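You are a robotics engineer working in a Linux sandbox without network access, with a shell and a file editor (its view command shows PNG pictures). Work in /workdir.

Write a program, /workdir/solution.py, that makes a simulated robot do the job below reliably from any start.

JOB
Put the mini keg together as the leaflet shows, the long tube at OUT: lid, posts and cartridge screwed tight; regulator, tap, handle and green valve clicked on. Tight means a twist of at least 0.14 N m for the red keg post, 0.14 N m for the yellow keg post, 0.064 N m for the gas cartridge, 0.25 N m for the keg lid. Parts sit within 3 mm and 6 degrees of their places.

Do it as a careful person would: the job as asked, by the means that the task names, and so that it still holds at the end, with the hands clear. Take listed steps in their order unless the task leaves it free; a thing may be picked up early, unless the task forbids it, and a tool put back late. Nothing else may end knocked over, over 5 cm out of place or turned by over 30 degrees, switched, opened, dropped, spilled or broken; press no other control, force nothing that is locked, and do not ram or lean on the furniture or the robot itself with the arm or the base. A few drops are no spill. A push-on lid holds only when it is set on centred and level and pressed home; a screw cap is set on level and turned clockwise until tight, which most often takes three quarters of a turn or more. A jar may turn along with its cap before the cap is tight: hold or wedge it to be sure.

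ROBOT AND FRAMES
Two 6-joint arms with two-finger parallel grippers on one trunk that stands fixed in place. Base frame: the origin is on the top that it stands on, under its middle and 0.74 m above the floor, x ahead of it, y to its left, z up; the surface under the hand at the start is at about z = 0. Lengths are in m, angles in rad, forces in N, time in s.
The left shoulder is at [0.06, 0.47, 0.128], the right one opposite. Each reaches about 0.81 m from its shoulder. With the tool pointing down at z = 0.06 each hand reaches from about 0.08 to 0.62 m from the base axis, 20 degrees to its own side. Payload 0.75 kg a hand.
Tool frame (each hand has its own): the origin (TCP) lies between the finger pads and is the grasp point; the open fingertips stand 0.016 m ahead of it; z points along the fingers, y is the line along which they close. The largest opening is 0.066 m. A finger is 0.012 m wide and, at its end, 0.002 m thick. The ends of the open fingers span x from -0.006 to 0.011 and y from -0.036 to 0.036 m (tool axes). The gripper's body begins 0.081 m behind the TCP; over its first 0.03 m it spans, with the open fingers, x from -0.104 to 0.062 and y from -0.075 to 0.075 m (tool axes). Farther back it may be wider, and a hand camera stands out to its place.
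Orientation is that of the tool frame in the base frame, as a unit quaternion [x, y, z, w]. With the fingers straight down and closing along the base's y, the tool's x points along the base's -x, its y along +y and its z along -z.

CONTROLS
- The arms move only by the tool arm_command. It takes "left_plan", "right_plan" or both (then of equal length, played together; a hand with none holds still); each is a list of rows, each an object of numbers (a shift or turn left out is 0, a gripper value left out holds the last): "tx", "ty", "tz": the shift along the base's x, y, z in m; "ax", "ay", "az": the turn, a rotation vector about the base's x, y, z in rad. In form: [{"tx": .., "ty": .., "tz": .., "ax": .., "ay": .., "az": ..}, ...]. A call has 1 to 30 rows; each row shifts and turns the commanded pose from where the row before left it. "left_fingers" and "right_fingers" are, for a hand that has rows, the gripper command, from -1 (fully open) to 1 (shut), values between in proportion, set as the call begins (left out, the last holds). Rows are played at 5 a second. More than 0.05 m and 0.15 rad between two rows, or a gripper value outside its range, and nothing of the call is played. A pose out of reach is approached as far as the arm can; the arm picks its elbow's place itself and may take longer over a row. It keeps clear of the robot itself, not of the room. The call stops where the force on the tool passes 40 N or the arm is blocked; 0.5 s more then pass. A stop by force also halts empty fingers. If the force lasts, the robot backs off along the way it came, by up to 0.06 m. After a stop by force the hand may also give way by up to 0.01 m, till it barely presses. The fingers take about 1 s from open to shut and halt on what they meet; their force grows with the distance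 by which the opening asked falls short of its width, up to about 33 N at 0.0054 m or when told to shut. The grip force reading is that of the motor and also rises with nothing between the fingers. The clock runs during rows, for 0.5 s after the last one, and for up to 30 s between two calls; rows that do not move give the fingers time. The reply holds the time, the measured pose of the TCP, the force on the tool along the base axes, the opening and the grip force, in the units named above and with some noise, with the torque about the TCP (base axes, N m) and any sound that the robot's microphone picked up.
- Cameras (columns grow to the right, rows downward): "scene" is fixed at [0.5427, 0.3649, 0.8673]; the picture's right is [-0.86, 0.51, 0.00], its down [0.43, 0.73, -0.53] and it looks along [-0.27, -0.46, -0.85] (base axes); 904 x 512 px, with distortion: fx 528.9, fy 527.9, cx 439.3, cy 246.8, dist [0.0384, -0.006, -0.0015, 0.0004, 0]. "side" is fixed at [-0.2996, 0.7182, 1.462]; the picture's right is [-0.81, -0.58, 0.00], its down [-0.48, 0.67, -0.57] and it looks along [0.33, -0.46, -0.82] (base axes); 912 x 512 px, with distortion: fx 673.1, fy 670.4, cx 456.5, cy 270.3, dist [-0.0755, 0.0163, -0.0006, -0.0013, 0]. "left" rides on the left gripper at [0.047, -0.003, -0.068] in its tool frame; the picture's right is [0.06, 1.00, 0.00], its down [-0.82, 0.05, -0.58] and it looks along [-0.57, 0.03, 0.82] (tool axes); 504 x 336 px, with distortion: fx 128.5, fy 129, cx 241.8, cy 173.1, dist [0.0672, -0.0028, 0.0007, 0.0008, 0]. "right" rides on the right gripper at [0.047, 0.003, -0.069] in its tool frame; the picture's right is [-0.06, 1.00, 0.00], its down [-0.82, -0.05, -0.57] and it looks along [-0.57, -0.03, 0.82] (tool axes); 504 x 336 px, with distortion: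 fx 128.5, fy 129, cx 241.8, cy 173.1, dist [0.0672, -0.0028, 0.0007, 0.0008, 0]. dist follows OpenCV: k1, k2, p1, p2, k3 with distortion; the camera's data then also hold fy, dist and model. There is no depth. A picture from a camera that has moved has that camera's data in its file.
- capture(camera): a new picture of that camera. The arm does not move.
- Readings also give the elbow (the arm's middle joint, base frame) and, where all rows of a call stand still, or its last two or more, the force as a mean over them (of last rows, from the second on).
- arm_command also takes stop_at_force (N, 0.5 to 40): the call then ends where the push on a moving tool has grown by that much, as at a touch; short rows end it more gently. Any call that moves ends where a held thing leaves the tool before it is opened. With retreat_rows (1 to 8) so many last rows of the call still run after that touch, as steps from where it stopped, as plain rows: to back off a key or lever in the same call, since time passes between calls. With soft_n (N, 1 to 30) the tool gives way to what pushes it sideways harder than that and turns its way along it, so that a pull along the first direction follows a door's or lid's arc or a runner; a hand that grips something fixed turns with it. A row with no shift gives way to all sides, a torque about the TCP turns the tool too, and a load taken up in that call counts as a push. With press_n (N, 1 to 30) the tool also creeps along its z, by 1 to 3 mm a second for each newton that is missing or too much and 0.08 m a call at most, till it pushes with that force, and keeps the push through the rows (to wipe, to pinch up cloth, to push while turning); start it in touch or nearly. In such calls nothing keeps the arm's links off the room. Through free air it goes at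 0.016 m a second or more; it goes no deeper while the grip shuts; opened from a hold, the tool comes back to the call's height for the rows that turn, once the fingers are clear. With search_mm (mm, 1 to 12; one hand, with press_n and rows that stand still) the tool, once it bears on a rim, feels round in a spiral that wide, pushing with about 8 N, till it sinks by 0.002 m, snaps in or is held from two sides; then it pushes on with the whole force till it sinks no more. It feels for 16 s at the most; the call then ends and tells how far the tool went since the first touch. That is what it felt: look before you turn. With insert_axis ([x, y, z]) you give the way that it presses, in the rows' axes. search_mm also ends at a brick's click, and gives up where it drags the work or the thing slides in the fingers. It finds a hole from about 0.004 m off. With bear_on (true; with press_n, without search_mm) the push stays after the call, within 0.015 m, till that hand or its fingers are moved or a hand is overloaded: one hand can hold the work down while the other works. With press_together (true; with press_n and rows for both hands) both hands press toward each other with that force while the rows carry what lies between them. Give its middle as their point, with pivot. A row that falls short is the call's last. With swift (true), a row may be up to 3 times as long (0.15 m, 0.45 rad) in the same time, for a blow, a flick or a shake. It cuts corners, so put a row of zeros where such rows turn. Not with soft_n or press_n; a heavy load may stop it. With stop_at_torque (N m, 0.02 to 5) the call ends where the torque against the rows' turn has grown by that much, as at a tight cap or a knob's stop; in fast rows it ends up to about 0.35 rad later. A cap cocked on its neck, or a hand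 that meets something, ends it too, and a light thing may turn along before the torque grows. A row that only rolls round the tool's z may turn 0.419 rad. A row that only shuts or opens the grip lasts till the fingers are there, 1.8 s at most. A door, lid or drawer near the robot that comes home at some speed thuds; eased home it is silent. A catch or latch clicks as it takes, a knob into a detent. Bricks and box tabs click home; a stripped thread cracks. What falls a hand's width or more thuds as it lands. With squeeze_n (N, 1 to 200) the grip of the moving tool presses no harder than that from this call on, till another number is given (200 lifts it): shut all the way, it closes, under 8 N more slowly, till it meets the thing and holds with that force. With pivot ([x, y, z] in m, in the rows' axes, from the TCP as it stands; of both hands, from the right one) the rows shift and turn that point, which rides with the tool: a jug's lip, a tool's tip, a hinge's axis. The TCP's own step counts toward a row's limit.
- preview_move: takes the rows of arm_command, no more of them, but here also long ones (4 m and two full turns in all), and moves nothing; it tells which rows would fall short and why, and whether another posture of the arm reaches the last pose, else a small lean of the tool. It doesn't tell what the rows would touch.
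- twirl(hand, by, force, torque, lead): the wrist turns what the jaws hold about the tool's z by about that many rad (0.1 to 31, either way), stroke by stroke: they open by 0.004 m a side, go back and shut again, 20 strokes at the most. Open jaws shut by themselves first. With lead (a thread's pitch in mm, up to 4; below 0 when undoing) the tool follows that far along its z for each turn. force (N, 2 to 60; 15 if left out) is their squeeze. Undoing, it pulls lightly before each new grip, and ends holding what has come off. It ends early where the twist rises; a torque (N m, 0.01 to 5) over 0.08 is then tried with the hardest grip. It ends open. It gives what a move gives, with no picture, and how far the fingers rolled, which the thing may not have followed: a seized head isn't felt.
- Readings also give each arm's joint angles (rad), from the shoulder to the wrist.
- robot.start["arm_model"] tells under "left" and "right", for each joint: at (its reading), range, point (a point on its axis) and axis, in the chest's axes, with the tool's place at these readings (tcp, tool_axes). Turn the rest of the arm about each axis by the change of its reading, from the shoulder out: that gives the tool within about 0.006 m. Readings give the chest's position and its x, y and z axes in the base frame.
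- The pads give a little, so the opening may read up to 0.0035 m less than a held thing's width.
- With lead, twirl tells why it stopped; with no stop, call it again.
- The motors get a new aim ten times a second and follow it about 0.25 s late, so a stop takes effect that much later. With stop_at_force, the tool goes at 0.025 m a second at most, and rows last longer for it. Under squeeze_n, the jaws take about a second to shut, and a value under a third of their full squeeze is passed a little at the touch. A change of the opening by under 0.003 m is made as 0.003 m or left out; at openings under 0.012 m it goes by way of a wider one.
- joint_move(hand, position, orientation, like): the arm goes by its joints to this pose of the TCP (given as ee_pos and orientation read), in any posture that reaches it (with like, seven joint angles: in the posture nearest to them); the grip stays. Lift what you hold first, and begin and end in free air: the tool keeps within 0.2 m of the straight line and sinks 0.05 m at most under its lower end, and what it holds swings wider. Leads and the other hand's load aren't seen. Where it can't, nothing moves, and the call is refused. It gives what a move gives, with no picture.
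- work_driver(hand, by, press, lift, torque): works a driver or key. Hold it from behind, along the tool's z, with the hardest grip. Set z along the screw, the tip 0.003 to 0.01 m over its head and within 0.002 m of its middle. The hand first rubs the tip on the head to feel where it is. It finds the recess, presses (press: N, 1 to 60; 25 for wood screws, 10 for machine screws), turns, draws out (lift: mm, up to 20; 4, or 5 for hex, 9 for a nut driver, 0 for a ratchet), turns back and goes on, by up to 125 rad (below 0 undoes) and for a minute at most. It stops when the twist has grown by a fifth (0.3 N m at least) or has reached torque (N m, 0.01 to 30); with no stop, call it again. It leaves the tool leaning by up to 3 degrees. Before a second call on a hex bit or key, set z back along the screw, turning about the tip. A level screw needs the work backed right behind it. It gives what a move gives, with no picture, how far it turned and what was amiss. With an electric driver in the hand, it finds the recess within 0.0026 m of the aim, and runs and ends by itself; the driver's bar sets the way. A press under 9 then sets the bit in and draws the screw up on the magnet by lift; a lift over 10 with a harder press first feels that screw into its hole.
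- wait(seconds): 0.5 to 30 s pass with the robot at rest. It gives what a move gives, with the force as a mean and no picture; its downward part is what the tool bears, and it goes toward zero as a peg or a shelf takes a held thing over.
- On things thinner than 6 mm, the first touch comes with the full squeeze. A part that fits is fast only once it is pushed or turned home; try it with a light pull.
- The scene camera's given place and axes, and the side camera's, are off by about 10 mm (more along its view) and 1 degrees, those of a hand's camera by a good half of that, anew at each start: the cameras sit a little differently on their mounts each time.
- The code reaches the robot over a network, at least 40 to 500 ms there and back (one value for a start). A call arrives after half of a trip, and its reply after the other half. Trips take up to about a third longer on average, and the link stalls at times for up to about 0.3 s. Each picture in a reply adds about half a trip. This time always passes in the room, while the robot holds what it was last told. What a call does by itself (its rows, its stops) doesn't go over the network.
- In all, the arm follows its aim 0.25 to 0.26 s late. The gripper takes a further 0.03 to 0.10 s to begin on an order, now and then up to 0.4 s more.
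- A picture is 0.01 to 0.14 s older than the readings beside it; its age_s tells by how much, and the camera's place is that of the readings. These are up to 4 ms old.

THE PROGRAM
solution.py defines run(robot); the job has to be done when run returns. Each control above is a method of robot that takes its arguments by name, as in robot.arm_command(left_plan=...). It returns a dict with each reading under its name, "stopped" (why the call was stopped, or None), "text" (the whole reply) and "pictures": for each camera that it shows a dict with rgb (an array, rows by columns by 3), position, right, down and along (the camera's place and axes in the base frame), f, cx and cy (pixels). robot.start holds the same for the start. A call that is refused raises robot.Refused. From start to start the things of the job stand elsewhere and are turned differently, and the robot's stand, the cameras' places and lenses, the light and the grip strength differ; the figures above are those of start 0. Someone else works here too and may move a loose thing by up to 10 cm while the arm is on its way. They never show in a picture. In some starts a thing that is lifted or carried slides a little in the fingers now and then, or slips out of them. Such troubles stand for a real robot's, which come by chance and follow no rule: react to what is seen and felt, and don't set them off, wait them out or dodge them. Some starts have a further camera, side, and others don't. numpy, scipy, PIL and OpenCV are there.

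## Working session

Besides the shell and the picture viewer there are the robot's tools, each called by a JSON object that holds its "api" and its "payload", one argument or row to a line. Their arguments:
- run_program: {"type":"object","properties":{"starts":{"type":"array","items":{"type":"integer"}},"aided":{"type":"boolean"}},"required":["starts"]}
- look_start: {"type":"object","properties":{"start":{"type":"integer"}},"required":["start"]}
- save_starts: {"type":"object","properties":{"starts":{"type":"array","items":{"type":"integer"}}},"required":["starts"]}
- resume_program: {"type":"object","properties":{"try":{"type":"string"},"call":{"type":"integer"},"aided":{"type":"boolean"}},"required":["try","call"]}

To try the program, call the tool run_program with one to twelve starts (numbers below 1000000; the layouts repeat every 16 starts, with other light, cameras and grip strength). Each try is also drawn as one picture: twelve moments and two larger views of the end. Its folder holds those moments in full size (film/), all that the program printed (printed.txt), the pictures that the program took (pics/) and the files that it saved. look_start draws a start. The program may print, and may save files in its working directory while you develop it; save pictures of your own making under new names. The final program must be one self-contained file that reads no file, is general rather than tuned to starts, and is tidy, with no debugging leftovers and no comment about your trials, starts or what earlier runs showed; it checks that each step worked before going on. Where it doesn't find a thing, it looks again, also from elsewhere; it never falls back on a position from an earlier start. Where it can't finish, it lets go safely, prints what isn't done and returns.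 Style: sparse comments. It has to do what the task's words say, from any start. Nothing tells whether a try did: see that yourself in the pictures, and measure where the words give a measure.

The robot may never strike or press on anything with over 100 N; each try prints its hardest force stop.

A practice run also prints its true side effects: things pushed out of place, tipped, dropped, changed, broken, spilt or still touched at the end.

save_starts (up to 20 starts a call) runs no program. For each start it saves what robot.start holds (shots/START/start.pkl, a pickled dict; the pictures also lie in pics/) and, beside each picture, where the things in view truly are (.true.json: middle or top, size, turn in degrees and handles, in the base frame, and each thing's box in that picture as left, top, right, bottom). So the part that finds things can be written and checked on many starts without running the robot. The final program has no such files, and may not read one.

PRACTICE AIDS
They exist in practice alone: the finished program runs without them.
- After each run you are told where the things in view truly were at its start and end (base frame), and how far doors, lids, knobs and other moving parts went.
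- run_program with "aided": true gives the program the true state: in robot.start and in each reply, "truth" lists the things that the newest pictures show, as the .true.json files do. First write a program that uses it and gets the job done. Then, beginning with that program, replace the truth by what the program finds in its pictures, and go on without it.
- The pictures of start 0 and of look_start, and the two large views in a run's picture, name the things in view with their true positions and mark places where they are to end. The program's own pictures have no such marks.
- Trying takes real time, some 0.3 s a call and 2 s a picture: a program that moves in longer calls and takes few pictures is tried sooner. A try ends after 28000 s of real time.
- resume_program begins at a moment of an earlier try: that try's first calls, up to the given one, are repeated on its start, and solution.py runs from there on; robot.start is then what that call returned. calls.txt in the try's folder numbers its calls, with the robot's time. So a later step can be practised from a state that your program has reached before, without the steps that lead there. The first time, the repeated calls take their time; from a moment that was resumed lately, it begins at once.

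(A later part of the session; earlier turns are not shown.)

```bash
cd /workdir; wc -l src/*.py; cat src/40_arm.py
```

```text
   122 src/00_geometry.py
   317 src/10_vision.py
   125 src/20_hand.py
   169 src/30_kinds.py
   401 src/40_arm.py
   130 src/50_find.py
   253 src/55_parts.py
   136 src/60_survey.py
   169 src/65_scene.py
   202 src/70_plan.py
   146 src/80_handle.py
   393 src/85_steps.py
    26 src/90_run.py
  2589 total
# ---------------------------------------------------------------- moving

SAG = np.array([0., -2.2, -2., 0., 0., 0.]) * 1e-3
FRICTION = np.array([2., 1.3, 1.4, 2., 2., 2.]) * 1e-3
STIFFNESS = np.array([100., 250., 240., 75., 130., 40.])
FINE_SHARE = np.array([2., 1.5, 2.5, 12., 12., 12.]) * 1e-3
STEERING = np.array([1., 0.01, 0.5, 1., 1., 1.])
FINE_GAIN = np.array([1., 2., 1.2, 0.9, 0.9, 0.9])
ROW_SHIFT, ROW_TURN = 0.048, 0.145
JOINT_COST = np.array([2.5, 2.5, 2., 1., 1.2, 0.8])


def usable(q, spare=0.):
    with np.errstate(invalid='ignore'):
        inside = ((q > JOINT_LOW + spare) & (q < JOINT_HIGH - spare)).all(-1)
        return inside & (q[..., 4] < 1.94 + 0.11 * np.cos(q[..., 5]) - spare)


def effort(a, b):
    return norm((a - b) * JOINT_COST)


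class Arm:
    def __init__(self, world, side):
        self.world, self.side = world, side
        start = world.reading
        model = start['arm_model'][side]
        axes = np.array(model['axis'])
        self.signs = np.array([1, 1, 1, -1, 1, -1]) if axes[0, 2] < 0 else np.ones(6)
        self.signs[0] = np.sign(axes[0, 2])
        self.shoulder = np.round(np.add(model['point'][1], start['chest position']), 3)
        self.facing = -np.sign(self.shoulder[1]) * 0.7
        self.aim = self.nominal(self.angles(model['at']))
        self.told_mount = inverse(self.aim) @ Picture(start['pictures'][side]).pose
        self.seen_mount = self.told_mount
        self.errors = np.zeros(17)
        self.trim = np.zeros((2, 6))
        self.aim_known = False
        self.load = self.grip = self.plan = None

    def read(self, name):
        return np.array(self.world.reading[f'{self.side}_{name}'])

    def angles(self, reading):
        return np.delete(reading, 2) * self.signs

    @property
    def q(self):
        """The joint angles, sharpened by the finer reading of the tool's position."""
        q = self.angles(self.read('joint angles'))
        J = jacobian(q)[:3]
        miss = self.read('ee_pos') - self.nominal(q)[:3, 3]
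        return q + J.T @ np.linalg.solve(J @ J.T + 0.02 * np.eye(3), miss)

    @property
    def aim_angles(self):
        return unchain(frame(p=-self.shoulder) @ self.aim)

    @property
    def opening(self):
        return float(self.read('opening'))

    @property
    def pose(self):
        return self.tool(self.q)

    def nominal(self, q):
        return frame(p=self.shoulder) @ chain(q)[0]

    # errors: joint offsets (6), give under the arm's weight (2), base shift (3), camera mount (6)

    def bent(self, q, errors):
        give = np.zeros(np.shape(q))
        give[..., 1:3] = weight_moments(q) * errors[6:8]
        return errors[:6] + give

    def tool(self, q, errors=None):
        errors = self.errors if errors is None else errors
        return frame(p=self.shoulder + errors[8:11]) @ chain(q + self.bent(q, errors))[0]

    def mount(self, errors=None):
        return nudged(self.seen_mount, (self.errors if errors is None else errors)[11:], TIP)

    def solve(self, T):
        true = unchain(frame(p=-self.shoulder - self.errors[8:11]) @ T)
        return true - self.bent(true - self.errors[:6], self.errors)

    def reaches(self, q, spare=0.):
        return usable(q - self.facing * np.eye(6)[0], spare)

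    def look(self):
        data = self.world.call('capture', camera=self.side)['pictures'][self.side]
        picture = Picture(data)
        picture.arm, picture.q, picture.opening = self, self.q, self.opening
        self.place_camera(picture)
        mask_fingers(picture, picture.tool, picture.opening)
        other = self.world.other(self)
        picture.hands = [(hand_hulls(other.opening), other.pose)]
        picture.loads = [(arm.load.kind.bodies, arm.pose @ arm.grip) for arm in self.world.arms if arm.load]
        return picture

    def place_camera(self, picture):
        picture.tool = self.tool(picture.q)
        picture.pose = picture.tool @ self.mount()

    def lead(self, q, sense):
        """How far the motors' aim has to run ahead of joints that move this way."""
        loads = np.r_[1, weight_moments(q), 1, 1, 1]
        trim = (self.trim[0] * (1 - sense) + self.trim[1] * (1 + sense)) / 2
        return (SAG + FRICTION * sense) * loads + np.eye(6)[1] * 2e-3 * sense + trim

    def send(self, aims, opening=None, **options):
        """Plays tool frames as rows. Returns whether they ended at a stop that was asked for."""
        rows = []
        for T in aims:
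            step = difference(self.aim, T, self.aim[:3, 3])
            count = int(max(norm(step[:3]) / ROW_SHIFT, norm(step[3:]) / ROW_TURN)) + 1
            rows += [dict(zip(('tx', 'ty', 'tz', 'ax', 'ay', 'az'), (step / count).tolist()))] * count
            self.aim = T
        if opening is not None:
            options[f'{self.side}_fingers'] = float(np.clip(1 - 2 * opening / WIDE, -1, 1))
        for first in range(0, len(rows), 30):
            reply = self.world.call('arm_command', **{f'{self.side}_plan': rows[first:first + 30]}, **options)
            if reply['stopped']:
                self.aim, self.aim_known = self.nominal(self.q), False
                if not any(words in reply['stopped'] for words in ('torque grew', 'it sank', 'as was asked')):
                    raise Trouble(reply['stopped'])
                return True
            if 'out of reach' in reply['text']:
                self.guess_aim()
                if first + 30 < len(rows):
                    raise Trouble('out of reach')
        return False

    def guess_aim(self):
        """Takes it that the robot holds the pose at which the hand hangs freely."""
        self.aim, self.aim_known = self.nominal(self.q + self.lead(self.q, 0)), False

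    def follow(self, path, rest=1, learn=0., force=0., play=2e-3, **options):
        """Goes through joint angles, a row each, bearing down with a force.

        learn is the share of the final miss that later moves allow for."""
        behind, aims = self.q, []
        for q in path:
            behind = np.clip(behind, q - play, q + play)
            give = -force * jacobian(q, TIP)[2] / STIFFNESS if force else 0
            sense = np.clip((q - behind + give) / play, -1, 1)
            aims.append(q + give + self.lead(q, sense))
        stopped = self.send(self.nominal(np.array(aims + aims[-1:] * rest)), **options)
        short = np.clip(path[-1] - self.q, -0.012, 0.012)
        self.trim += learn * short * np.array([(sense < -0.9) + 0.5 * (sense > 0.9),
                                               (sense > 0.9) + 0.5 * (sense < -0.9)])
        return stopped

    def line(self, start, goal, step=0.01, step_turn=0.08):
        """Tool frames along the straight way, without its start."""
        way = difference(start, goal, start[:3, 3])
        count = int(max(norm(way[:3]) / step, norm(way[3:]) / step_turn)) + 1
        return np.array([nudged(start, way * (k + 1) / count, start[:3, 3]) for k in range(count)])

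    def slide(self, goal, step=0.008, within=0.013, **options):
        path = self.solve(self.line(self.pose, goal, step))
        if not self.reaches(path, -0.1).all():
            raise Trouble('out of reach')
        self.follow(np.vstack([path[:-1], (path[-2:].mean(0) + path[-1]) / 2, path[-1]]), 2, **options)
        if norm((self.pose - goal)[:3, 3]) > 0.004: note('SHORT', (self.pose - goal)[:3, 3] * 1e3, within * 1e3)
        if norm((self.pose - goal)[:3, 3]) > within:
            self.aim_known = False
            raise BadGrip('something holds the hand up')

    def within_reach(self, T):
        """The frame T, if need be with the hand tipped toward the shoulder about the fingertips."""
        tip = carry(T, TIP)
        axis = unit(np.cross(tip - self.shoulder, UP))
        tipped = [nudged(T, np.r_[0, 0, 0, axis * angle * DEG], tip) for angle in (0, 2, -2, 5, -5, 10, -10, 20)]
        return next((T for T in tipped if self.reaches(self.solve(T), -0.05)), T)

    def withdraw(self, distance):
        self.slide(self.within_reach(self.pose @ shift(z=-distance)))

    def fix_aim(self):
        """Makes the pose that the robot holds known again. The hand has to be in free air."""
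        q = self.q
        T = self.nominal(q + self.lead(q, 0))
        v = rotvec(T[:3, :3])
        quaternion = np.r_[unit(v) * np.sin(norm(v) / 2), np.cos(norm(v) / 2)]
        try:
            self.world.call('joint_move', hand=self.side, position=T[:3, 3].tolist(),
                            orientation=quaternion.tolist(), like=self.read('joint angles').tolist())
        except Trouble:
            return
        self.aim, self.aim_known = T, True

    def travel(self, goal, rest=1, opening=None):
        """Goes to joint angles on a way that clears everything known, slowly where it is close."""
        if not self.aim_known and self.room(self.q) > 0.025:
            self.fix_aim()
        stops, path = self.route(self.q, goal, max(opening or 0, self.opening)), []
        for a, b in zip(stops, stops[1:]):
            q = np.linspace(a, b, int(effort(a, b) / 0.1) + 3)
            T = self.tool(q)
            steps = np.array([difference(A, B, A[:3, 3]) for A, B in zip(T, T[1:])])
            pace = np.clip(self.room(q[1:]) + 0.002, 0.01, 0.03 if self.load else 0.044)
            rows = np.r_[0, np.cumsum(np.maximum((norm(steps[:, :3]) + 0.06 * norm(steps[:, 3:])) / pace,
                                                 norm(steps[:, 3:]) / 0.135))]
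            times = np.r_[np.linspace(0, rows[-1], int(rows[-1]) + 2)[1:-1], max(rows[-1] - 0.2, 0), rows[-1]]
            path += list(a + (b - a) * np.interp(times, rows, np.linspace(0, 1, len(q)))[:, None])
        self.trim *= 0.5
        self.follow(path, rest, opening=opening)
        if rest and np.abs(self.q - goal).max() > 0.018:
            self.aim_known = False

    def route(self, start, goal, opening):
        """The shortest clear way over raised and random stops, checked lazily."""
        ends, dice = np.array([start, goal]), self.world.dice
        at_ends = self.room(ends, opening) - 2.5 * MM
        T = self.tool(ends)
        backed = [shift(z=up) @ T @ shift(z=-back) for up in (0, 0.03, 0.08, 0.15) for back in (0, 0.05)]
        nodes = self.solve(np.vstack(backed[1:]))
        for margin, count in ((0.025, 0), (0.025, 40), (0.02, 150), (0.012, 150), (0.005, 300)):

            def spare(q):
                need = np.minimum((at_ends + 1.6 * margin * effort(q[:, None], ends)).min(1), margin)
                return self.room(q, opening) - need

            def clear(a, b):
                return spare(np.linspace(a, b, int(effort(a, b) / 0.05) + 3)).min() >= 0

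            if not count and clear(start, goal):
                return ends
            mixed = start + (goal - start) * np.clip(dice.uniform(-0.5, 1.5, (count, 1)), 0, 1)
            noise = (dice.normal(size=(count, 6)) - np.eye(6)[1]) * dice.uniform(0.03, 0.45, (count, 1))
            tried = np.vstack([nodes, mixed + noise])
            tried = tried[self.reaches(tried)]
            stops = shortest_way(np.vstack([ends, tried[spare(tried) > 0]]), clear) if len(tried) else None
            if stops is not None:
                return stops
        raise Trouble('no clear way')

    def balls(self, q, opening=None):
        """Centres and radii of balls that cover the hand, the load and the links."""
        hand = hand_balls(self.opening if opening is None else opening)
        _, elbow, wrist = chain(q + self.bent(q, self.errors))
        corner = (turn(Z, q[..., 0]) @ turn(Y, q[..., 1]))[..., 2] * UPPER_ARM[2]
        links = [wrist + (elbow - wrist) * k / 6 for k in range(1, 7)] + [corner * k for k in (0.6, 0.8, 1)]
        centres = [carry(self.tool(q), hand[:, :3]), np.stack(links, -2) + self.shoulder]
        return np.concatenate(centres, -2), np.r_[hand[:, 3], np.full(len(links), 0.04)]

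    def room(self, q, opening=None, ignore=()):
        """The least distance from the arm, and from what it holds, to anything else."""
        centres, radii = self.balls(q, opening)
        if self.load:
            skin = carry(self.tool(q) @ self.grip, self.load.kind.skin)
            centres, radii = np.concatenate([centres, skin], -2), np.r_[radii, np.zeros(skin.shape[-2])]
        return self.world.room(centres, radii, self, (self.load, *ignore))

    def correction(self, miss, point, weight, share=FINE_SHARE):
        """The change of the motors' aim that makes up for a small miss, mostly with the light wrist joints."""
        J = jacobian(self.q, point) * weight[:, None]
        return FINE_GAIN * np.linalg.solve(J.T @ J + np.diag(1 / share ** 2), J.T @ (weight * miss))

    def settle(self, goal, point, within=0.5 * MM, height=1 * MM, tries=5):
        """Brings a point of the tool to where goal puts it."""
        weight = 2.5 / np.array([within, within, height, 0.02, 0.02, 0.04])
        for _ in range(tries):
            miss = difference(self.pose, goal, carry(self.pose, point))
            if norm(miss[:2]) < within and (np.abs(miss * weight) < 2.5).all():
                break
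            self.send([self.nominal(self.aim_angles + self.correction(miss, point, weight))] * 2)

    def dip(self, point, height, force=None):
        """Takes a point of the tool to a height by the shoulder alone, which keeps it over its spot.

        With a force it pushes no harder than that; else the way has to be free."""
        for _ in range(8):
            q, aim = self.q, self.aim_angles
            lever = -jacobian(q, point)[2, 1]
            way = (carry(self.pose, point)[2] - height) / lever
            sense = np.sign(way)
            edge = q[1] + self.lead(q, sense)[1]
            most = max(force * lever / STIFFNESS[1], 0.01) if force else np.inf
            if abs(way) * lever < 0.8 * MM or force and (way < 0 or aim[1] - edge > 0.85 * most):
                break
            share = min(way + sense * max(sense * (aim[1] - edge), 0), most)
            self.send(self.nominal(aim + np.eye(6)[1] * (edge + share * np.c_[[0.5, 1, 1]] - aim[1])))
            if not force and sense * (self.q[1] - q[1]) > 0.002:
                self.trim[int(sense > 0), 1] += 0.8 * (self.aim_angles - self.q - self.lead(q, sense))[1]
        return carry(self.pose, point)[2]

    def touch(self, point, spot):
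        """Lets a point of the tool down through a spot in small steps; whether it met something there.

        A touch shows in how far the shoulder lags behind its aim, taken as a force at the point."""
        q, aim = self.q, self.aim_angles
        lever, edge = -jacobian(q, point)[2, 1], self.lead(q, 1)[1]
        aim[1], lags = q[1] + edge + MM / lever, [0.8]
        weight, share = 2.5 / np.array([0.4 * MM, 0.4 * MM, 1.5 * MM, 0.02, 0.02, 0.04]), FINE_SHARE * STEERING
        log = []  # dev
        for count in itertools.count():
            miss = (spot - carry(self.pose, point)) * [1, 1, 0]
            steer = count < 24 and count % 3 < 2 and norm(miss) > 0.6 * MM and carry(self.pose, point)[2] > spot[2] - MM
            if steer:
                aim += 0.7 * self.correction(np.r_[miss, 0, 0, 0], point, weight, share)
            else:
                aim[1] += 1.1 * MM / lever
            self.send([self.nominal(aim)])
            lag, above = (aim[1] - self.q[1] - edge) * STIFFNESS[1] / lever, carry(self.pose, point)[2] - spot[2]
            log.append(f'{"s" * int(steer)}{above * 1e3:.1f}/{lag:.1f}/{norm((spot - carry(self.pose, point))[:2]) * 1e3:.1f}')  # dev
            if above > 2 * MM:
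                lags.append(lag)
            if above < -3 * MM or lag > (9 if above > 2 * MM else np.mean(lags) + 3):
                note('touch', ' '.join(log), above >= -3 * MM)
                return above >= -3 * MM

    def set_fingers(self, opening, squeeze=200.):
        self.send([self.aim], opening, squeeze_n=squeeze)

    def press(self, q, point, force):
        """Has a point of the tool, which is held up at q, press down with a force."""
        give = -force * jacobian(q, point)[2] / STIFFNESS
        self.send([self.nominal(q + give + self.lead(q, np.clip(give / 0.002, -1, 1)))] * 3)

    def feel_in(self, force):
        """Feels round for a hole and presses into it. Where none is found, a stop ends the push."""
        if not self.send([self.aim] * 3, press_n=force, search_mm=3, insert_axis=[0, 0, -1]):
            self.send([shift(z=-0.01) @ self.aim], stop_at_force=2)

    def relax(self):
        before = self.read('ee_pos')
        self.follow([self.q])
        if norm(self.read('ee_pos') - before) > 0.007:
            self.guess_aim()


def shortest_way(nodes, clear):
    """From nodes[0] to nodes[1] over links that pass clear()."""
    cost = effort(nodes[:, None], nodes) + 0.5
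    checked = set()
    for _ in range(150):
        total, came = cost[0].copy(), np.zeros(len(nodes), int)
        for _ in range(4):
            via = total[:, None] + cost
            better = via.min(0) < total
            came, total = np.where(better, via.argmin(0), came), np.minimum(total, via.min(0))
        if not np.isfinite(total[1]):
            return None
        way = [1]
        while way[0]:
            way.insert(0, came[way[0]])
        for a, b in zip(way, way[1:]):
            if (a, b) not in checked and not clear(nodes[a], nodes[b]):
                cost[a, b] = cost[b, a] = np.inf
                break
            checked.add((a, b))
        else:
            return nodes[way]
    return None


class World:
    """The robot and everything that it knows of."""

    def __init__(self, robot):
        self.robot, self.reading = robot, robot.start
        self.dice, self.snaps, self.tried = np.random.default_rng(0), 0, []
        self.arms = [Arm(self, side) for side in ('right', 'left')]
        fixtures = [drum(50, 0, 60), drum(32, 0, 1000), box((690, -900, 0), (900, 900, 900)),
                    box((-300, -900, 0), (900, -640, 900))]
        for arm in self.arms:
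            foot = frame(p=arm.shoulder * [1, 1, 0])
            fixtures += [drum(112, 0, 22, foot), drum(65, 0, 150, foot)]
        self.things = [obstacle('stand and walls', *fixtures)]

    def call(self, control, **arguments):
        try:
            reply = getattr(self.robot, control)(**arguments)
        except self.robot.Refused as refusal:
            raise Trouble(f'{control} was refused: {refusal}') from None
        if 'clock' in reply:
            self.reading = reply
        self.snaps += 'snap' in str(reply.get('heard'))
        if reply.get('heard'): note('HEARD', reply['heard'])
        return reply

    def other(self, arm):
        return self.arms[arm is self.arms[0]]

    def room(self, centres, radii, arm, ignore=()):
        least = np.minimum(centres[..., 2] - radii, 0.1)
        flat = centres.reshape(-1, 3)
        low, high = flat.min(0), flat.max(0)
        for thing in self.things:
            for solid in thing.kind.solids if thing not in ignore else ():
                middle = carry(thing.pose, solid.place[:3, 3])
                if norm(middle - np.clip(middle, low, high)) < norm(solid.half) + 0.08:
                    least = np.minimum(least, solid.distance(centres, thing.pose) - radii)
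        others, sizes = self.other(arm).balls(self.other(arm).q)
        for centre, size in zip(others[::4], sizes[::4]):
            if self.other(arm) not in ignore and norm(centre - np.clip(centre, low, high)) < 0.2:
                least = np.minimum(least, norm(centres - centre) - radii - size - 0.04)
        return least.min(-1)
```

```bash
cd /workdir; cat src/90_run.py; cat dev/build.py; cat dev/entry.py
```

```text
def clear_away(world, bench):
    """Sets down whatever is still held and takes both hands away."""
    for arm in world.arms:
        try:
            if bench:
                bench.free_hand(arm)
            if arm.load:
                bench.set_aside(arm)
            park(arm)
        except Exception as trouble:
            print(f'The {arm.side} hand could not be cleared: {trouble}')


def run(robot):
    world, bench, left = World(robot), None, STEPS
    try:
        bench = Bench(world)
        for _ in range(len(STEPS) + SETBACKS):
            if left:
                bench.complete(left[0])
                left = [step for step in STEPS if step not in bench.done]
    except Exception as trouble:
        print(f'Stopped: {trouble}.')
    if left:
        print('Not done:', ', '.join(step.kind.name for step in left))
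    clear_away(world, bench)
"""src/*.py -> one file without the dev hooks"""
import ast, glob, re, sys
out=[]
def hook(n):
    if isinstance(n,ast.Expr) and isinstance(n.value,ast.Call) and getattr(n.value.func,'id','') in('note','shown'): return True
    if isinstance(n,ast.FunctionDef) and n.name in('note','shown'): return True
    return isinstance(n,(ast.For,ast.If)) and not n.orelse and all(hook(b) for b in n.body)
for f in sorted(glob.glob('/workdir/src/*.py')):
    s=open(f).read(); L=s.split('\n'); drop=set()
    for n in ast.walk(ast.parse(s)):
        if hook(n): drop|=set(range(n.lineno-1,n.end_lineno))
    keep=[]
    for i,l in enumerate(L):
        if '  # dev: ' in l: keep.append(l[:len(l)-len(l.lstrip())]+l.split('  # dev: ')[1])
        elif i not in drop and not l.endswith('  # dev'): keep.append(l)
    out.append('\n'.join(keep).strip('\n'))
s=re.sub(r'\n{4,}','\n\n\n','\n\n\n'.join(out))+'\n'
ast.parse(s)
open(sys.argv[1] if len(sys.argv)>1 else '/workdir/solution.py','w').write(s)
L=s.split('\n'); print(len(L),'lines; over 120:',[i+1 for i,l in enumerate(L) if len(l)>120])
import sys; sys.path.insert(0,'/workdir/dev')
from wrap import whole as run
```

```bash
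cd /workdir; cat src/85_steps.py
```

```text
# ---------------------------------------------------------------- putting parts on

class Thread:
    """Pitch (mm) and turns of a thread; where the part is held (height and width, mm); the
    squeeze and the push on it (N); and the twist at which it counts as tight (N m)."""

    def __init__(self, pitch, turns, height, width, squeeze, push, twist):
        self.pitch, self.height, self.width = np.array([pitch, height, width]) * MM
        self.turns, self.squeeze, self.push, self.twist = turns, squeeze, push, twist


class Step:
    """A part's seat on the keg (x, z) and the way there, in mm.

    Counted from the seat, the part is free at clear, meets the narrow fit at mouth, has surely
    entered it at inside, is let go at lift and then stands at rest."""

    def __init__(self, kind, x, z, play, heights, thread=None, click=False):
        self.kind, self.seat, self.thread, self.click = kind, shift(x * MM, 0, z * MM), thread, click
        self.clear, self.mouth, self.inside, self.lift, self.rest = np.array(heights) * MM
        self.play, self.slender = play * MM, kind in SLENDER


POST_THREAD = Thread(1.5, 3, 28, 17.4, 200, 2, 0.14)
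STEPS = [
    Step(GASKET, 0, 112, 2, (14, 14, 18, 13, 0)),
    Step(LID, 0, 118, 1.2, (8, 8, 6.7, 4, 4), Thread(2, 2, 10, 53.6, 28, 6, 0.25)),
    Step(VALVE, 0, 125.5, 1.5, (6.5, 6.5, 9, 3.5, 3.5), click=True),
    Step(SHORT_TUBE, -PORT_X, 90, 0.9, (34, 34, 25, 17, 0)),
    Step(LONG_TUBE, PORT_X, 20, 0.9, (104, 104, 95, 32, 0)),
    Step(POPPET, -PORT_X, 120, 0.6, (7, 7, 4, 0, 0)),
    Step(POPPET, PORT_X, 120, 0.6, (7, 7, 4, 0, 0)),
    Step(RED_POST, -PORT_X, 112.7, 1.2, (32, 11.3, 8.3, 4.5, 4.5), POST_THREAD),
    Step(YELLOW_POST, PORT_X, 112.7, 1.2, (32, 11.3, 8.3, 4.5, 4.5), POST_THREAD),
    Step(REGULATOR, -PORT_X, 128, 0.7, (17.5, 17.5, 12, 1, 1), click=True),
    Step(TAP, PORT_X, 128, 0.7, (17.5, 17.5, 12, 1, 1), click=True),
    Step(CARTRIDGE, -PORT_X, 159, 0.8, (9, 9, 5.5, 3, 3), Thread(1, 3, 31, 17.8, 22, 2, 0.064)),
    Step(HANDLE, PORT_X, 158.5, 1.2, (10.5, 10.5, 6, 1.5, 1.5), click=True)]
SPOTS = grid(span(4, 0.25), span(4, 0.25), [0]) * MM
SEAT_DOUBT = np.array([0.7 * MM, 0.7 * MM, 1 * MM, 0.03, 0.03, 0.05])
ATTEMPTS, SETBACKS, PECKS, LIGHT = 7, 6, 12, 6.


def shows_flange(picture, port):
    """Whether a port's dark bore is narrowed by a tube's bright flange. It takes a near, steep view."""
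    way, around = picture.eye - port, port + ring(0.007, 8, 0.002)
    if (norm(way) > 0.19 or angle_between(way, UP) > 51 * DEG or not picture.shows(picture.project(around)).all()
            or hidden(picture.eye, around, picture.hands).any()):
        return False
    centres, grey = port + grid(span(3.9, 0.3), span(3.9, 0.3), [0]) * MM, picture.rgb.mean(2, np.float32)
    dark, lip, flange, rim = (sample(grey, picture.project(centres[:, None] + ring(radius * MM, 16))).mean(1)
                              for radius in (1.2, 2.8, 3.8, 5.6))
    k = (dark + 0.5 * lip - rim).argmin()
    note('flange', (flange[k] - dark[k]) / (rim[k] - dark[k]), dark[k] / rim[k], (centres[k] - port) * 1e3)
    return dark[k] < 0.55 * rim[k] and 0.72 < (flange[k] - dark[k]) / (rim[k] - dark[k]) < 1.02


class Bench(Hands):
    """Puts the parts on the keg."""

    part = witness = None

    def watch(self, arm, step, home):
        """Brings the other hand to where its camera sees the seat from another side; gives that arm."""
        other, seat = self.world.other(arm), home @ arm.grip
        point, above = carry(seat, UP * step.mouth), shift(z=step.mouth + 0.004)
        q, eyes = viewpoints(other, point, (0.13, 0.15, 0.18, 0.22, 0.27), range(-75, 31, 10), 0.02, 36)
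        tools = [arm.pose, shift(z=step.lift) @ home, arm.within_reach(home @ shift(z=-BACK_OFF))]
        centres, radii = arm.balls(arm.solve(np.array(tools)), arm.plan.width + RELEASE)
        marks = np.vstack([carry(seat, ring(step.kind.foot + MM, 8, step.mouth + z)) for z in (0.001, 0.005, 0.009)])
        blockers = blockers_of(self.near(point, [arm.load], 0.1)) + [(hand_hulls(arm.opening), above @ home)]
        own = (above @ home @ arm.mount())[:3, 3]
        worth = np.sin(angle_between(eyes - point, own - point)) / norm(eyes - point) * ramp(unit(eyes - point)[:, 2], 0, 0.3)
        options = []
        for k in np.argsort(-worth)[:150]:
            balls, sizes = other.balls(q[k])
            if np.nanmin(norm(balls[:, None, None] - centres) - sizes[:, None, None] - radii) > 0.03:
                seen = 1 - hidden(eyes[k], marks, blockers).mean()
                options.append((worth[k] * seen - 0.15 * effort(q[k], other.q), k))
        for value, k in sorted(options, reverse=True)[:3]:
            note('watch', value, (eyes[k] - point) * 1e3, angle_between(eyes[k] - point, own - point) / DEG)
            try:
                other.travel(q[k], rest=2)
                return other
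            except Trouble:
                other.relax()

    def both_looks(self, arm):
        return [eye.look() for eye in (self.witness, arm) if eye]

    def aim(self, arm, least=0.17):
        """Looks at the held part and the keg; gives the tool frame that has the part in its seat.

        least is how well the part has to show."""
        seat, plan = arm.load.seat, arm.plan
        keg, pictures = self.register(self.both_looks(arm), seat[:3, 3])
        load = self.sight_load(pictures)  # dev: self.sight_load(pictures)
        for picture in pictures: shown('aim' + picture.arm.side[0], picture, (arm.load.kind, load.pose), (KEG, keg))
        swing = angle_between(arm.grip[:3, 2], plan.grip[:3, 2])
        if abs(arm.opening - plan.held) > 3 * MM or plan.seen < least or swing > 28 * DEG:
            raise BadGrip(f'the {arm.load.kind.name} has slipped')
        return frame((flat_pose(keg) @ seat)[:3, :3], carry(keg, seat[:3, 3])) @ inverse(arm.grip)

    def hover(self, arm, step):
        self.witness, home = None, self.keg.pose @ arm.load.seat @ inverse(arm.grip)
        arm.travel(arm.solve(arm.within_reach(shift(z=step.clear + 0.02) @ home)), 2)
        self.witness = self.watch(arm, step, home)
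        arm.slide(shift(z=step.clear + 0.008) @ self.aim(arm), step=0.004, learn=0.8)
        if step.clear > step.mouth:
            home = self.aim(arm)
            self.centre(arm, carry(home, arm.grip[:3, 3]) + UP * (step.clear + 0.004), 0.7 * MM)
            arm.slide(shift(z=step.mouth - step.clear + 0.003) @ arm.pose, 0.005, 0.006, learn=0.5)

    def centre(self, arm, spot, within):
        """Brings the held part's foot to a spot, leaving the hand turned as it is."""
        foot = arm.grip[:3, 3]
        arm.dip(foot, spot[2])
        arm.settle(frame(p=spot - carry(arm.pose, foot)) @ arm.pose, foot, within, 1.5 * MM)

    def lower(self, arm, step, seat):
        """Lets the held part down toward its seat under a light push.

        A slender part would swing in the fingers under that push, so it first feels for the rim."""
        foot, level = arm.grip[:3, 3], seat[2]
        if step.slender and arm.touch(foot, seat + UP * step.mouth):
            return
        depth = min(max(step.rest, step.mouth - 0.009) - 0.002, step.inside - 0.003)
        arm.dip(foot, level + (step.lift if step.kind is GASKET else depth), LIGHT)
        if step.kind is VALVE:
            arm.feel_in(22)

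    def insert(self, arm, step):
        """Sets the held part into its fit. After each miss the likeliest untried spot is next."""
        odds, patience = (1 + (norm(SPOTS) / MM) ** 2) ** -2, PECKS
        hits = np.exp(-(norm(SPOTS[:, None] - SPOTS) / (step.play + 0.3 * MM)) ** 2)
        while patience > 0:
            home = self.aim(arm)
            if angle_between((arm.pose @ arm.grip)[:3, 2], UP) > (1.5 if step.kind is LONG_TUBE else 3) * DEG:
                note('upright', angle_between((arm.pose @ arm.grip)[:3, 2], UP) / DEG)
                arm.slide(shift(z=step.mouth + 0.007) @ home, step=0.004, learn=0.5)
            aside, foot = SPOTS[(hits @ odds).argmax()], arm.grip[:3, 3]
            seat = carry(home, foot)
            self.centre(arm, seat + aside + UP * (step.mouth + (0.005 if step.slender else 0.003)), 0.3 * MM)
            before = carry(arm.pose, foot) - seat  # dev
            self.lower(arm, step, seat + aside)
            landed = carry(arm.pose, foot) - seat
            note('try', aside[:2] * 1e3, 'from', before * 1e3, 'to', landed * 1e3, 'mouth', step.mouth * 1e3, arm.read('wrist_force'), landed[2] < step.inside)
            if norm((landed - aside)[:2]) > 0.007:
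                raise BadGrip(f'the {step.kind.name} was pushed aside')
            if landed[2] < step.inside and (self.click(arm) if step.click else self.entered(arm, step)):
                return self.sink(arm, seat[2] + step.lift)
            patience -= 4 if landed[2] < step.inside else 3 if arm.plan.seen < 0.26 else 1
            odds = odds * (1 - 0.8 * np.exp(-(norm(SPOTS - landed * [1, 1, 0]) / (step.play + 0.3 * MM)) ** 2))
            arm.dip(foot, seat[2] + step.mouth + (0.009 if step.slender else 0.007))
        raise BadGrip(f'the {step.kind.name} does not go in')

    def entered(self, arm, step):
        """Whether a second look also shows the held part's foot down in the fit."""
        home = self.aim(arm, 0)
        off = carry(arm.pose, arm.grip[:3, 3]) - carry(home, arm.grip[:3, 3])
        note('IN seen', off * 1e3)
        return off[2] < step.inside + 1.2 * MM and norm(off[:2]) < (0.01 if step.kind in TUBES else 0.007)

    def sink(self, arm, height):
        """Takes a tube that has found its port on down, upright, till its foot is at a height."""
        tube = arm.pose @ arm.grip
        way = tube[2, 3] - height
        if way > 0.004:
            port = carry(tube, UP * (PORT_TOP * MM - tube[2, 3]))
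            start = nudged(arm.pose, np.r_[0, 0, 0, rotvec(bend(tube[:3, 2], UP))], port)
            for down in np.linspace(0, way, int(way / 0.02) + 2)[1:]:
                arm.slide(shift(z=-down) @ start, step=0.005, learn=0.5)
                note('sink', down * 1e3, (arm.pose[:3, 3] - start[:3, 3]) * 1e3, arm.read('wrist_force'))
        arm.relax()

    def click(self, arm):
        """Presses harder and harder, and once more after the snap."""
        q = arm.q
        for force in (10, 15, 20, 25, 29, 33):
            snapped = self.world.snaps
            arm.press(q, arm.grip[:3, 3], force)
            note('press', force, arm.read('wrist_force'))
            if snapped:
                break
        arm.relax()
        return self.world.snaps

    def pat(self, arm):
        """Pushes the gasket down round the neck with the tips of the open fingers."""
        down = frame(arm.pose[:3, :3], self.keg.middle + UP * 0.005) @ frame(p=-TIP)
        arm.set_fingers(0.045)
        arm.slide(shift(z=0.02) @ down)
        arm.settle(shift(z=0.02) @ down, TIP, 1 * MM, 2 * MM, 2)
        arm.slide(down, step=0.004)
        note('pat', (arm.pose[:3, 3] - down[:3, 3]) * 1e3, arm.read('wrist_force'))
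        arm.withdraw(BACK_OFF)

    def sits(self, part, step, pictures):
        """Whether the pictures show a part standing in its seat, and not what it would hide there."""
        kind = part.kind
        keg, pictures = self.register(pictures, part.seat[:3, 3])
        T = keg @ part.seat @ shift(z=step.rest)
        if kind in TUBES:
            return any(shows_flange(picture, carry(T, UP * (kind.height - MM))) for picture in pictures)

        def covered(picture, keg):
            P, t = self.keg_edges(picture, keg, part)
            behind = hidden(picture.eye, P, [(kind.bodies, T)])
            return P[behind], t[behind]

        blockers = blockers_of(self.near(T[:3, 3], [part], 0.05))
        fit = Fit(pictures, edges_of(kind, blockers), T, kind.middle, SEAT_DOUBT, (2, 1.5), slack=VIEW_SLACK)
        bare = Fit(pictures, covered, keg, part.seat[:3, 3], SEAT_DOUBT / 3, (1.5,))
        score = merit(kind, fit, pictures, blockers, seated=True) - 0.55 * bare.score
        note('sits', kind.name, score, bare.score, len(pictures), difference(T, fit.pose, fit.about) * 1e3)
        for picture in pictures[-2:]: shown('sits' + picture.arm.side[0], picture, (kind, fit.pose))
        return score > (0.18 if kind is POPPET else 0.26)

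    def inspect(self, part, step, steep=False):
        """Looks from several sides whether a part stands in its seat."""
        top = carry(self.keg.pose @ part.seat, UP * part.kind.height)
        return self.sits(part, step, close_views(self.world, top, steep or part.kind in TUBES))

    def mark_seated(self, part, step):
        if step.thread:
            part.seat = part.seat @ shift(z=step.rest)
        part.turns, part.torques, part.firm, part.tight = 0., [0.04], 0, not step.thread
        part.pose = self.keg.pose @ part.seat
        self.seated.append(part)

    def screw(self, part, step):
        """Turns a part clockwise, stroke by stroke, till the torque shows that it is tight."""
        thread, facing = step.thread, part.pose[:3, :3]
        plan = cheapest(best_stroke(arm, part, thread.height, thread.width) for arm in self.world.arms)
        if not np.isfinite(plan.cost):
            raise Trouble(f'no way to turn the {part.kind.name}')
        arm = plan.arm
        note('stroke', arm.side, plan.cost, plan.arc / DEG, plan.lean / DEG)
        park(self.world.other(arm))
        self.close_in(part, plan)
        while True:
            start, axis = part.pose @ plan.tool, part.pose[:3, 3]
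            way_left = part.seat[2, 3] - step.seat[2, 3]

            def sunk(angle):
                return min(thread.pitch * angle / (2 * np.pi), way_left)

            def turned(angles):
                q = arm.solve(np.array([nudged(start, np.r_[0, 0, -sunk(a), 0, 0, -a], axis) for a in angles]))
                if not arm.reaches(q, -0.1).all():
                    raise Trouble('out of reach')
                return q

            self.grip(part, plan, thread.squeeze)
            arm.load = None
            angle = self.stroke(arm, part, plan.arc, thread, turned)
            part.seat = step.seat if part.tight else shift(z=-sunk(angle)) @ part.seat
            arm.relax()
            arm.set_fingers(plan.opening)
            if part.tight:
                break
            if part.turns > thread.turns + 1.5:
                raise Trouble(f'the {part.kind.name} does not get tight')
            arm.follow(turned(np.linspace(angle, 0, int(angle / 0.14) + 2)), rest=2)
            picture = arm.look()
            self.sight_keg([picture], part.seat[:3, 3])
            part.pose = frame(facing, part.pose[:3, 3])
            self.recheck(part, [picture])
            arm.settle(part.pose @ plan.tool, UP * DEPTHS[1], 0.6 * MM, 1.5 * MM, 3)
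        arm.withdraw(BACK_OFF)
        self.find_keg(arm)

    def stroke(self, arm, part, arc, thread, turned):
        """Turns the held part through an arc, or till the twist stays well above that of tight."""
        angle, opening = 0., arm.opening
        log = []  # dev
        while angle < arc - 0.05 and not part.tight:
            near_end = part.turns > thread.turns - 0.25
            way = np.linspace(angle, min(angle + (0.14 if part.firm else 0.25 if near_end else 0.5), arc), 7)
            path = turned(way)
            stopped = arm.follow(path[1:], rest=0, force=thread.push, stop_at_torque=1.6 * thread.twist)
            angle = way[-1]
            if stopped:
                angle = np.interp(arm.q[5], path[:, 5], way)
                arm.follow(turned(angle + np.arange(1, 5) * 0.03), rest=0, force=thread.push)
                angle += 0.12
            part.turns += (angle - way[0]) / (2 * np.pi)
            part.torques.append(arm.read('torque')[2])
            twist = (part.torques[-1] - np.median(part.torques)) / thread.twist
            slipped = arm.opening < opening - 2.5 * MM
            firm = twist > (1.35 if near_end else 2.4) or (stopped or slipped) and part.turns > thread.turns
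            part.firm = part.firm + 1 if firm else 0
            part.tight = part.firm > 1 or near_end and twist > 2.4
            log.append(f'{"S" * int(stopped)}{"X" * int(slipped)}{part.torques[-1] * 100:.0f}/{arm.read("wrist_force")[2]:.0f}')  # dev
            if slipped:
                break
        note('stroke', ' '.join(log), arm.opening * 1e3, 'turns', part.turns, part.tight)
        return angle

    def take(self, part, step):
        """Picks a part up in a way that serves at its seat; gives the arm."""
        arms, kind = self.world.arms, part.kind
        seat = self.keg.pose @ step.seat @ shift(z=step.lift)
        places = {arm: place_costs(arm, kind, seat, step.clear - step.lift + 0.016, step.play, [part]) for arm in arms}
        plan = self.choose(part, places, (HEADINGS != 0) * (0. if kind.round else 15.))
        part.seat = step.seat @ spin(plan.yaw)
        self.pick(part, plan)
        return plan.arm

    def poppet_stands(self, step):
        """Before a post hides it: whether its poppet is still in the port. If not, that step is open again."""
        under = next(other for other in STEPS if other.kind is POPPET and other.seat[0, 3] == step.seat[0, 3])
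        poppet = self.done[under]
        if self.inspect(poppet, under) or self.inspect(poppet, under, steep=True):
            return True
        self.seated.remove(self.done.pop(under))
        self.find_again(poppet)
        return False

    def fetch(self, step):
        """The part for a step. One that is nowhere to be found may have slipped into its seat."""
        parts = self.loose(step.kind) or [self.search(step.kind)]
        part = max(parts, key=lambda part: part.middle[1]) if parts[0] else Thing(step.kind, self.keg.pose @ step.seat)
        part.seat = step.seat
        if not parts[0]:
            if not self.inspect(part, step):
                raise Trouble(f'the {step.kind.name} was not found')
            self.world.things.append(part)
            if not step.click:
                self.mark_seated(part, step)
        return part

    def attempt(self, step):
        part = self.part = self.part or self.fetch(step)
        if part not in self.seated:
            if step.thread is POST_THREAD and not any(arm.load for arm in self.world.arms):
                if not self.poppet_stands(step):
                    return
            arm = next((arm for arm in self.world.arms if arm.load), None) or self.take(part, step)
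            self.hover(arm, step)
            self.insert(arm, step)
            self.let_go(arm)
            if step.kind is GASKET:
                self.pat(arm)
            if not step.click and not self.sits(part, step, self.both_looks(arm)):
                raise Trouble(f'the {part.kind.name} is not in its seat')
            self.mark_seated(part, step)
        if not part.tight:
            self.screw(part, step)
        self.done[step] = part

    def recover(self, step, keep):
        """Frees the hands and looks where the keg and the part now are. keep: go on with a held part."""
        part, arms = self.part, self.world.arms
        seat = self.keg.pose @ step.seat
        for arm in arms:
            foot = carry(arm.pose, arm.grip[:3, 3]) - seat[:3, 3] if arm.load else np.ones(3)
            in_port = step.kind in TUBES and norm(foot[:2]) < 0.004 and foot[2] < step.inside
            if arm.load and (in_port or step.click and self.world.snaps):
                self.let_go(arm)
            self.free_hand(arm, max(0.02, step.clear + 0.01 - foot[2]) if norm(foot[:2]) < 0.02 else 0.02)
        arm = max(arms, key=lambda arm: effort(arm.q, home_angles(arm)) + 9 * bool(arm.load))
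        if arm.load and not (keep and abs(arm.opening - arm.plan.held) < 3 * MM):
            self.set_aside(arm)
        self.find_keg(arm)
        if part in self.seated and not part.tight and part.turns < 0.5:
            self.seated.remove(part)
            part.seat = step.seat
        if not part or arm.load or part in self.seated:
            return
        if step.click and self.world.snaps:
            return self.mark_seated(part, step)
        if norm((part.middle - carry(self.keg.pose, part.seat[:3, 3]))[:2]) < 0.04 and self.inspect(part, step):
            part.pose = self.keg.pose @ part.seat @ shift(z=step.rest)
            if not step.click:
                self.mark_seated(part, step)
        else:
            self.find_again(part)
            self.part = None

    def complete(self, step):
        self.part, self.world.snaps, self.world.tried = None, 0, []
        keep = False
        for failures in range(ATTEMPTS):
            try:
                if failures:
                    self.recover(step, keep)
                return self.attempt(step)
            except Exception as trouble:
                note('TROUBLE', trouble if isinstance(trouble, Trouble) else __import__('traceback').format_exc())
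                keep = not keep and not isinstance(trouble, BadGrip)
                if failures == ATTEMPTS - 1:
                    raise
```

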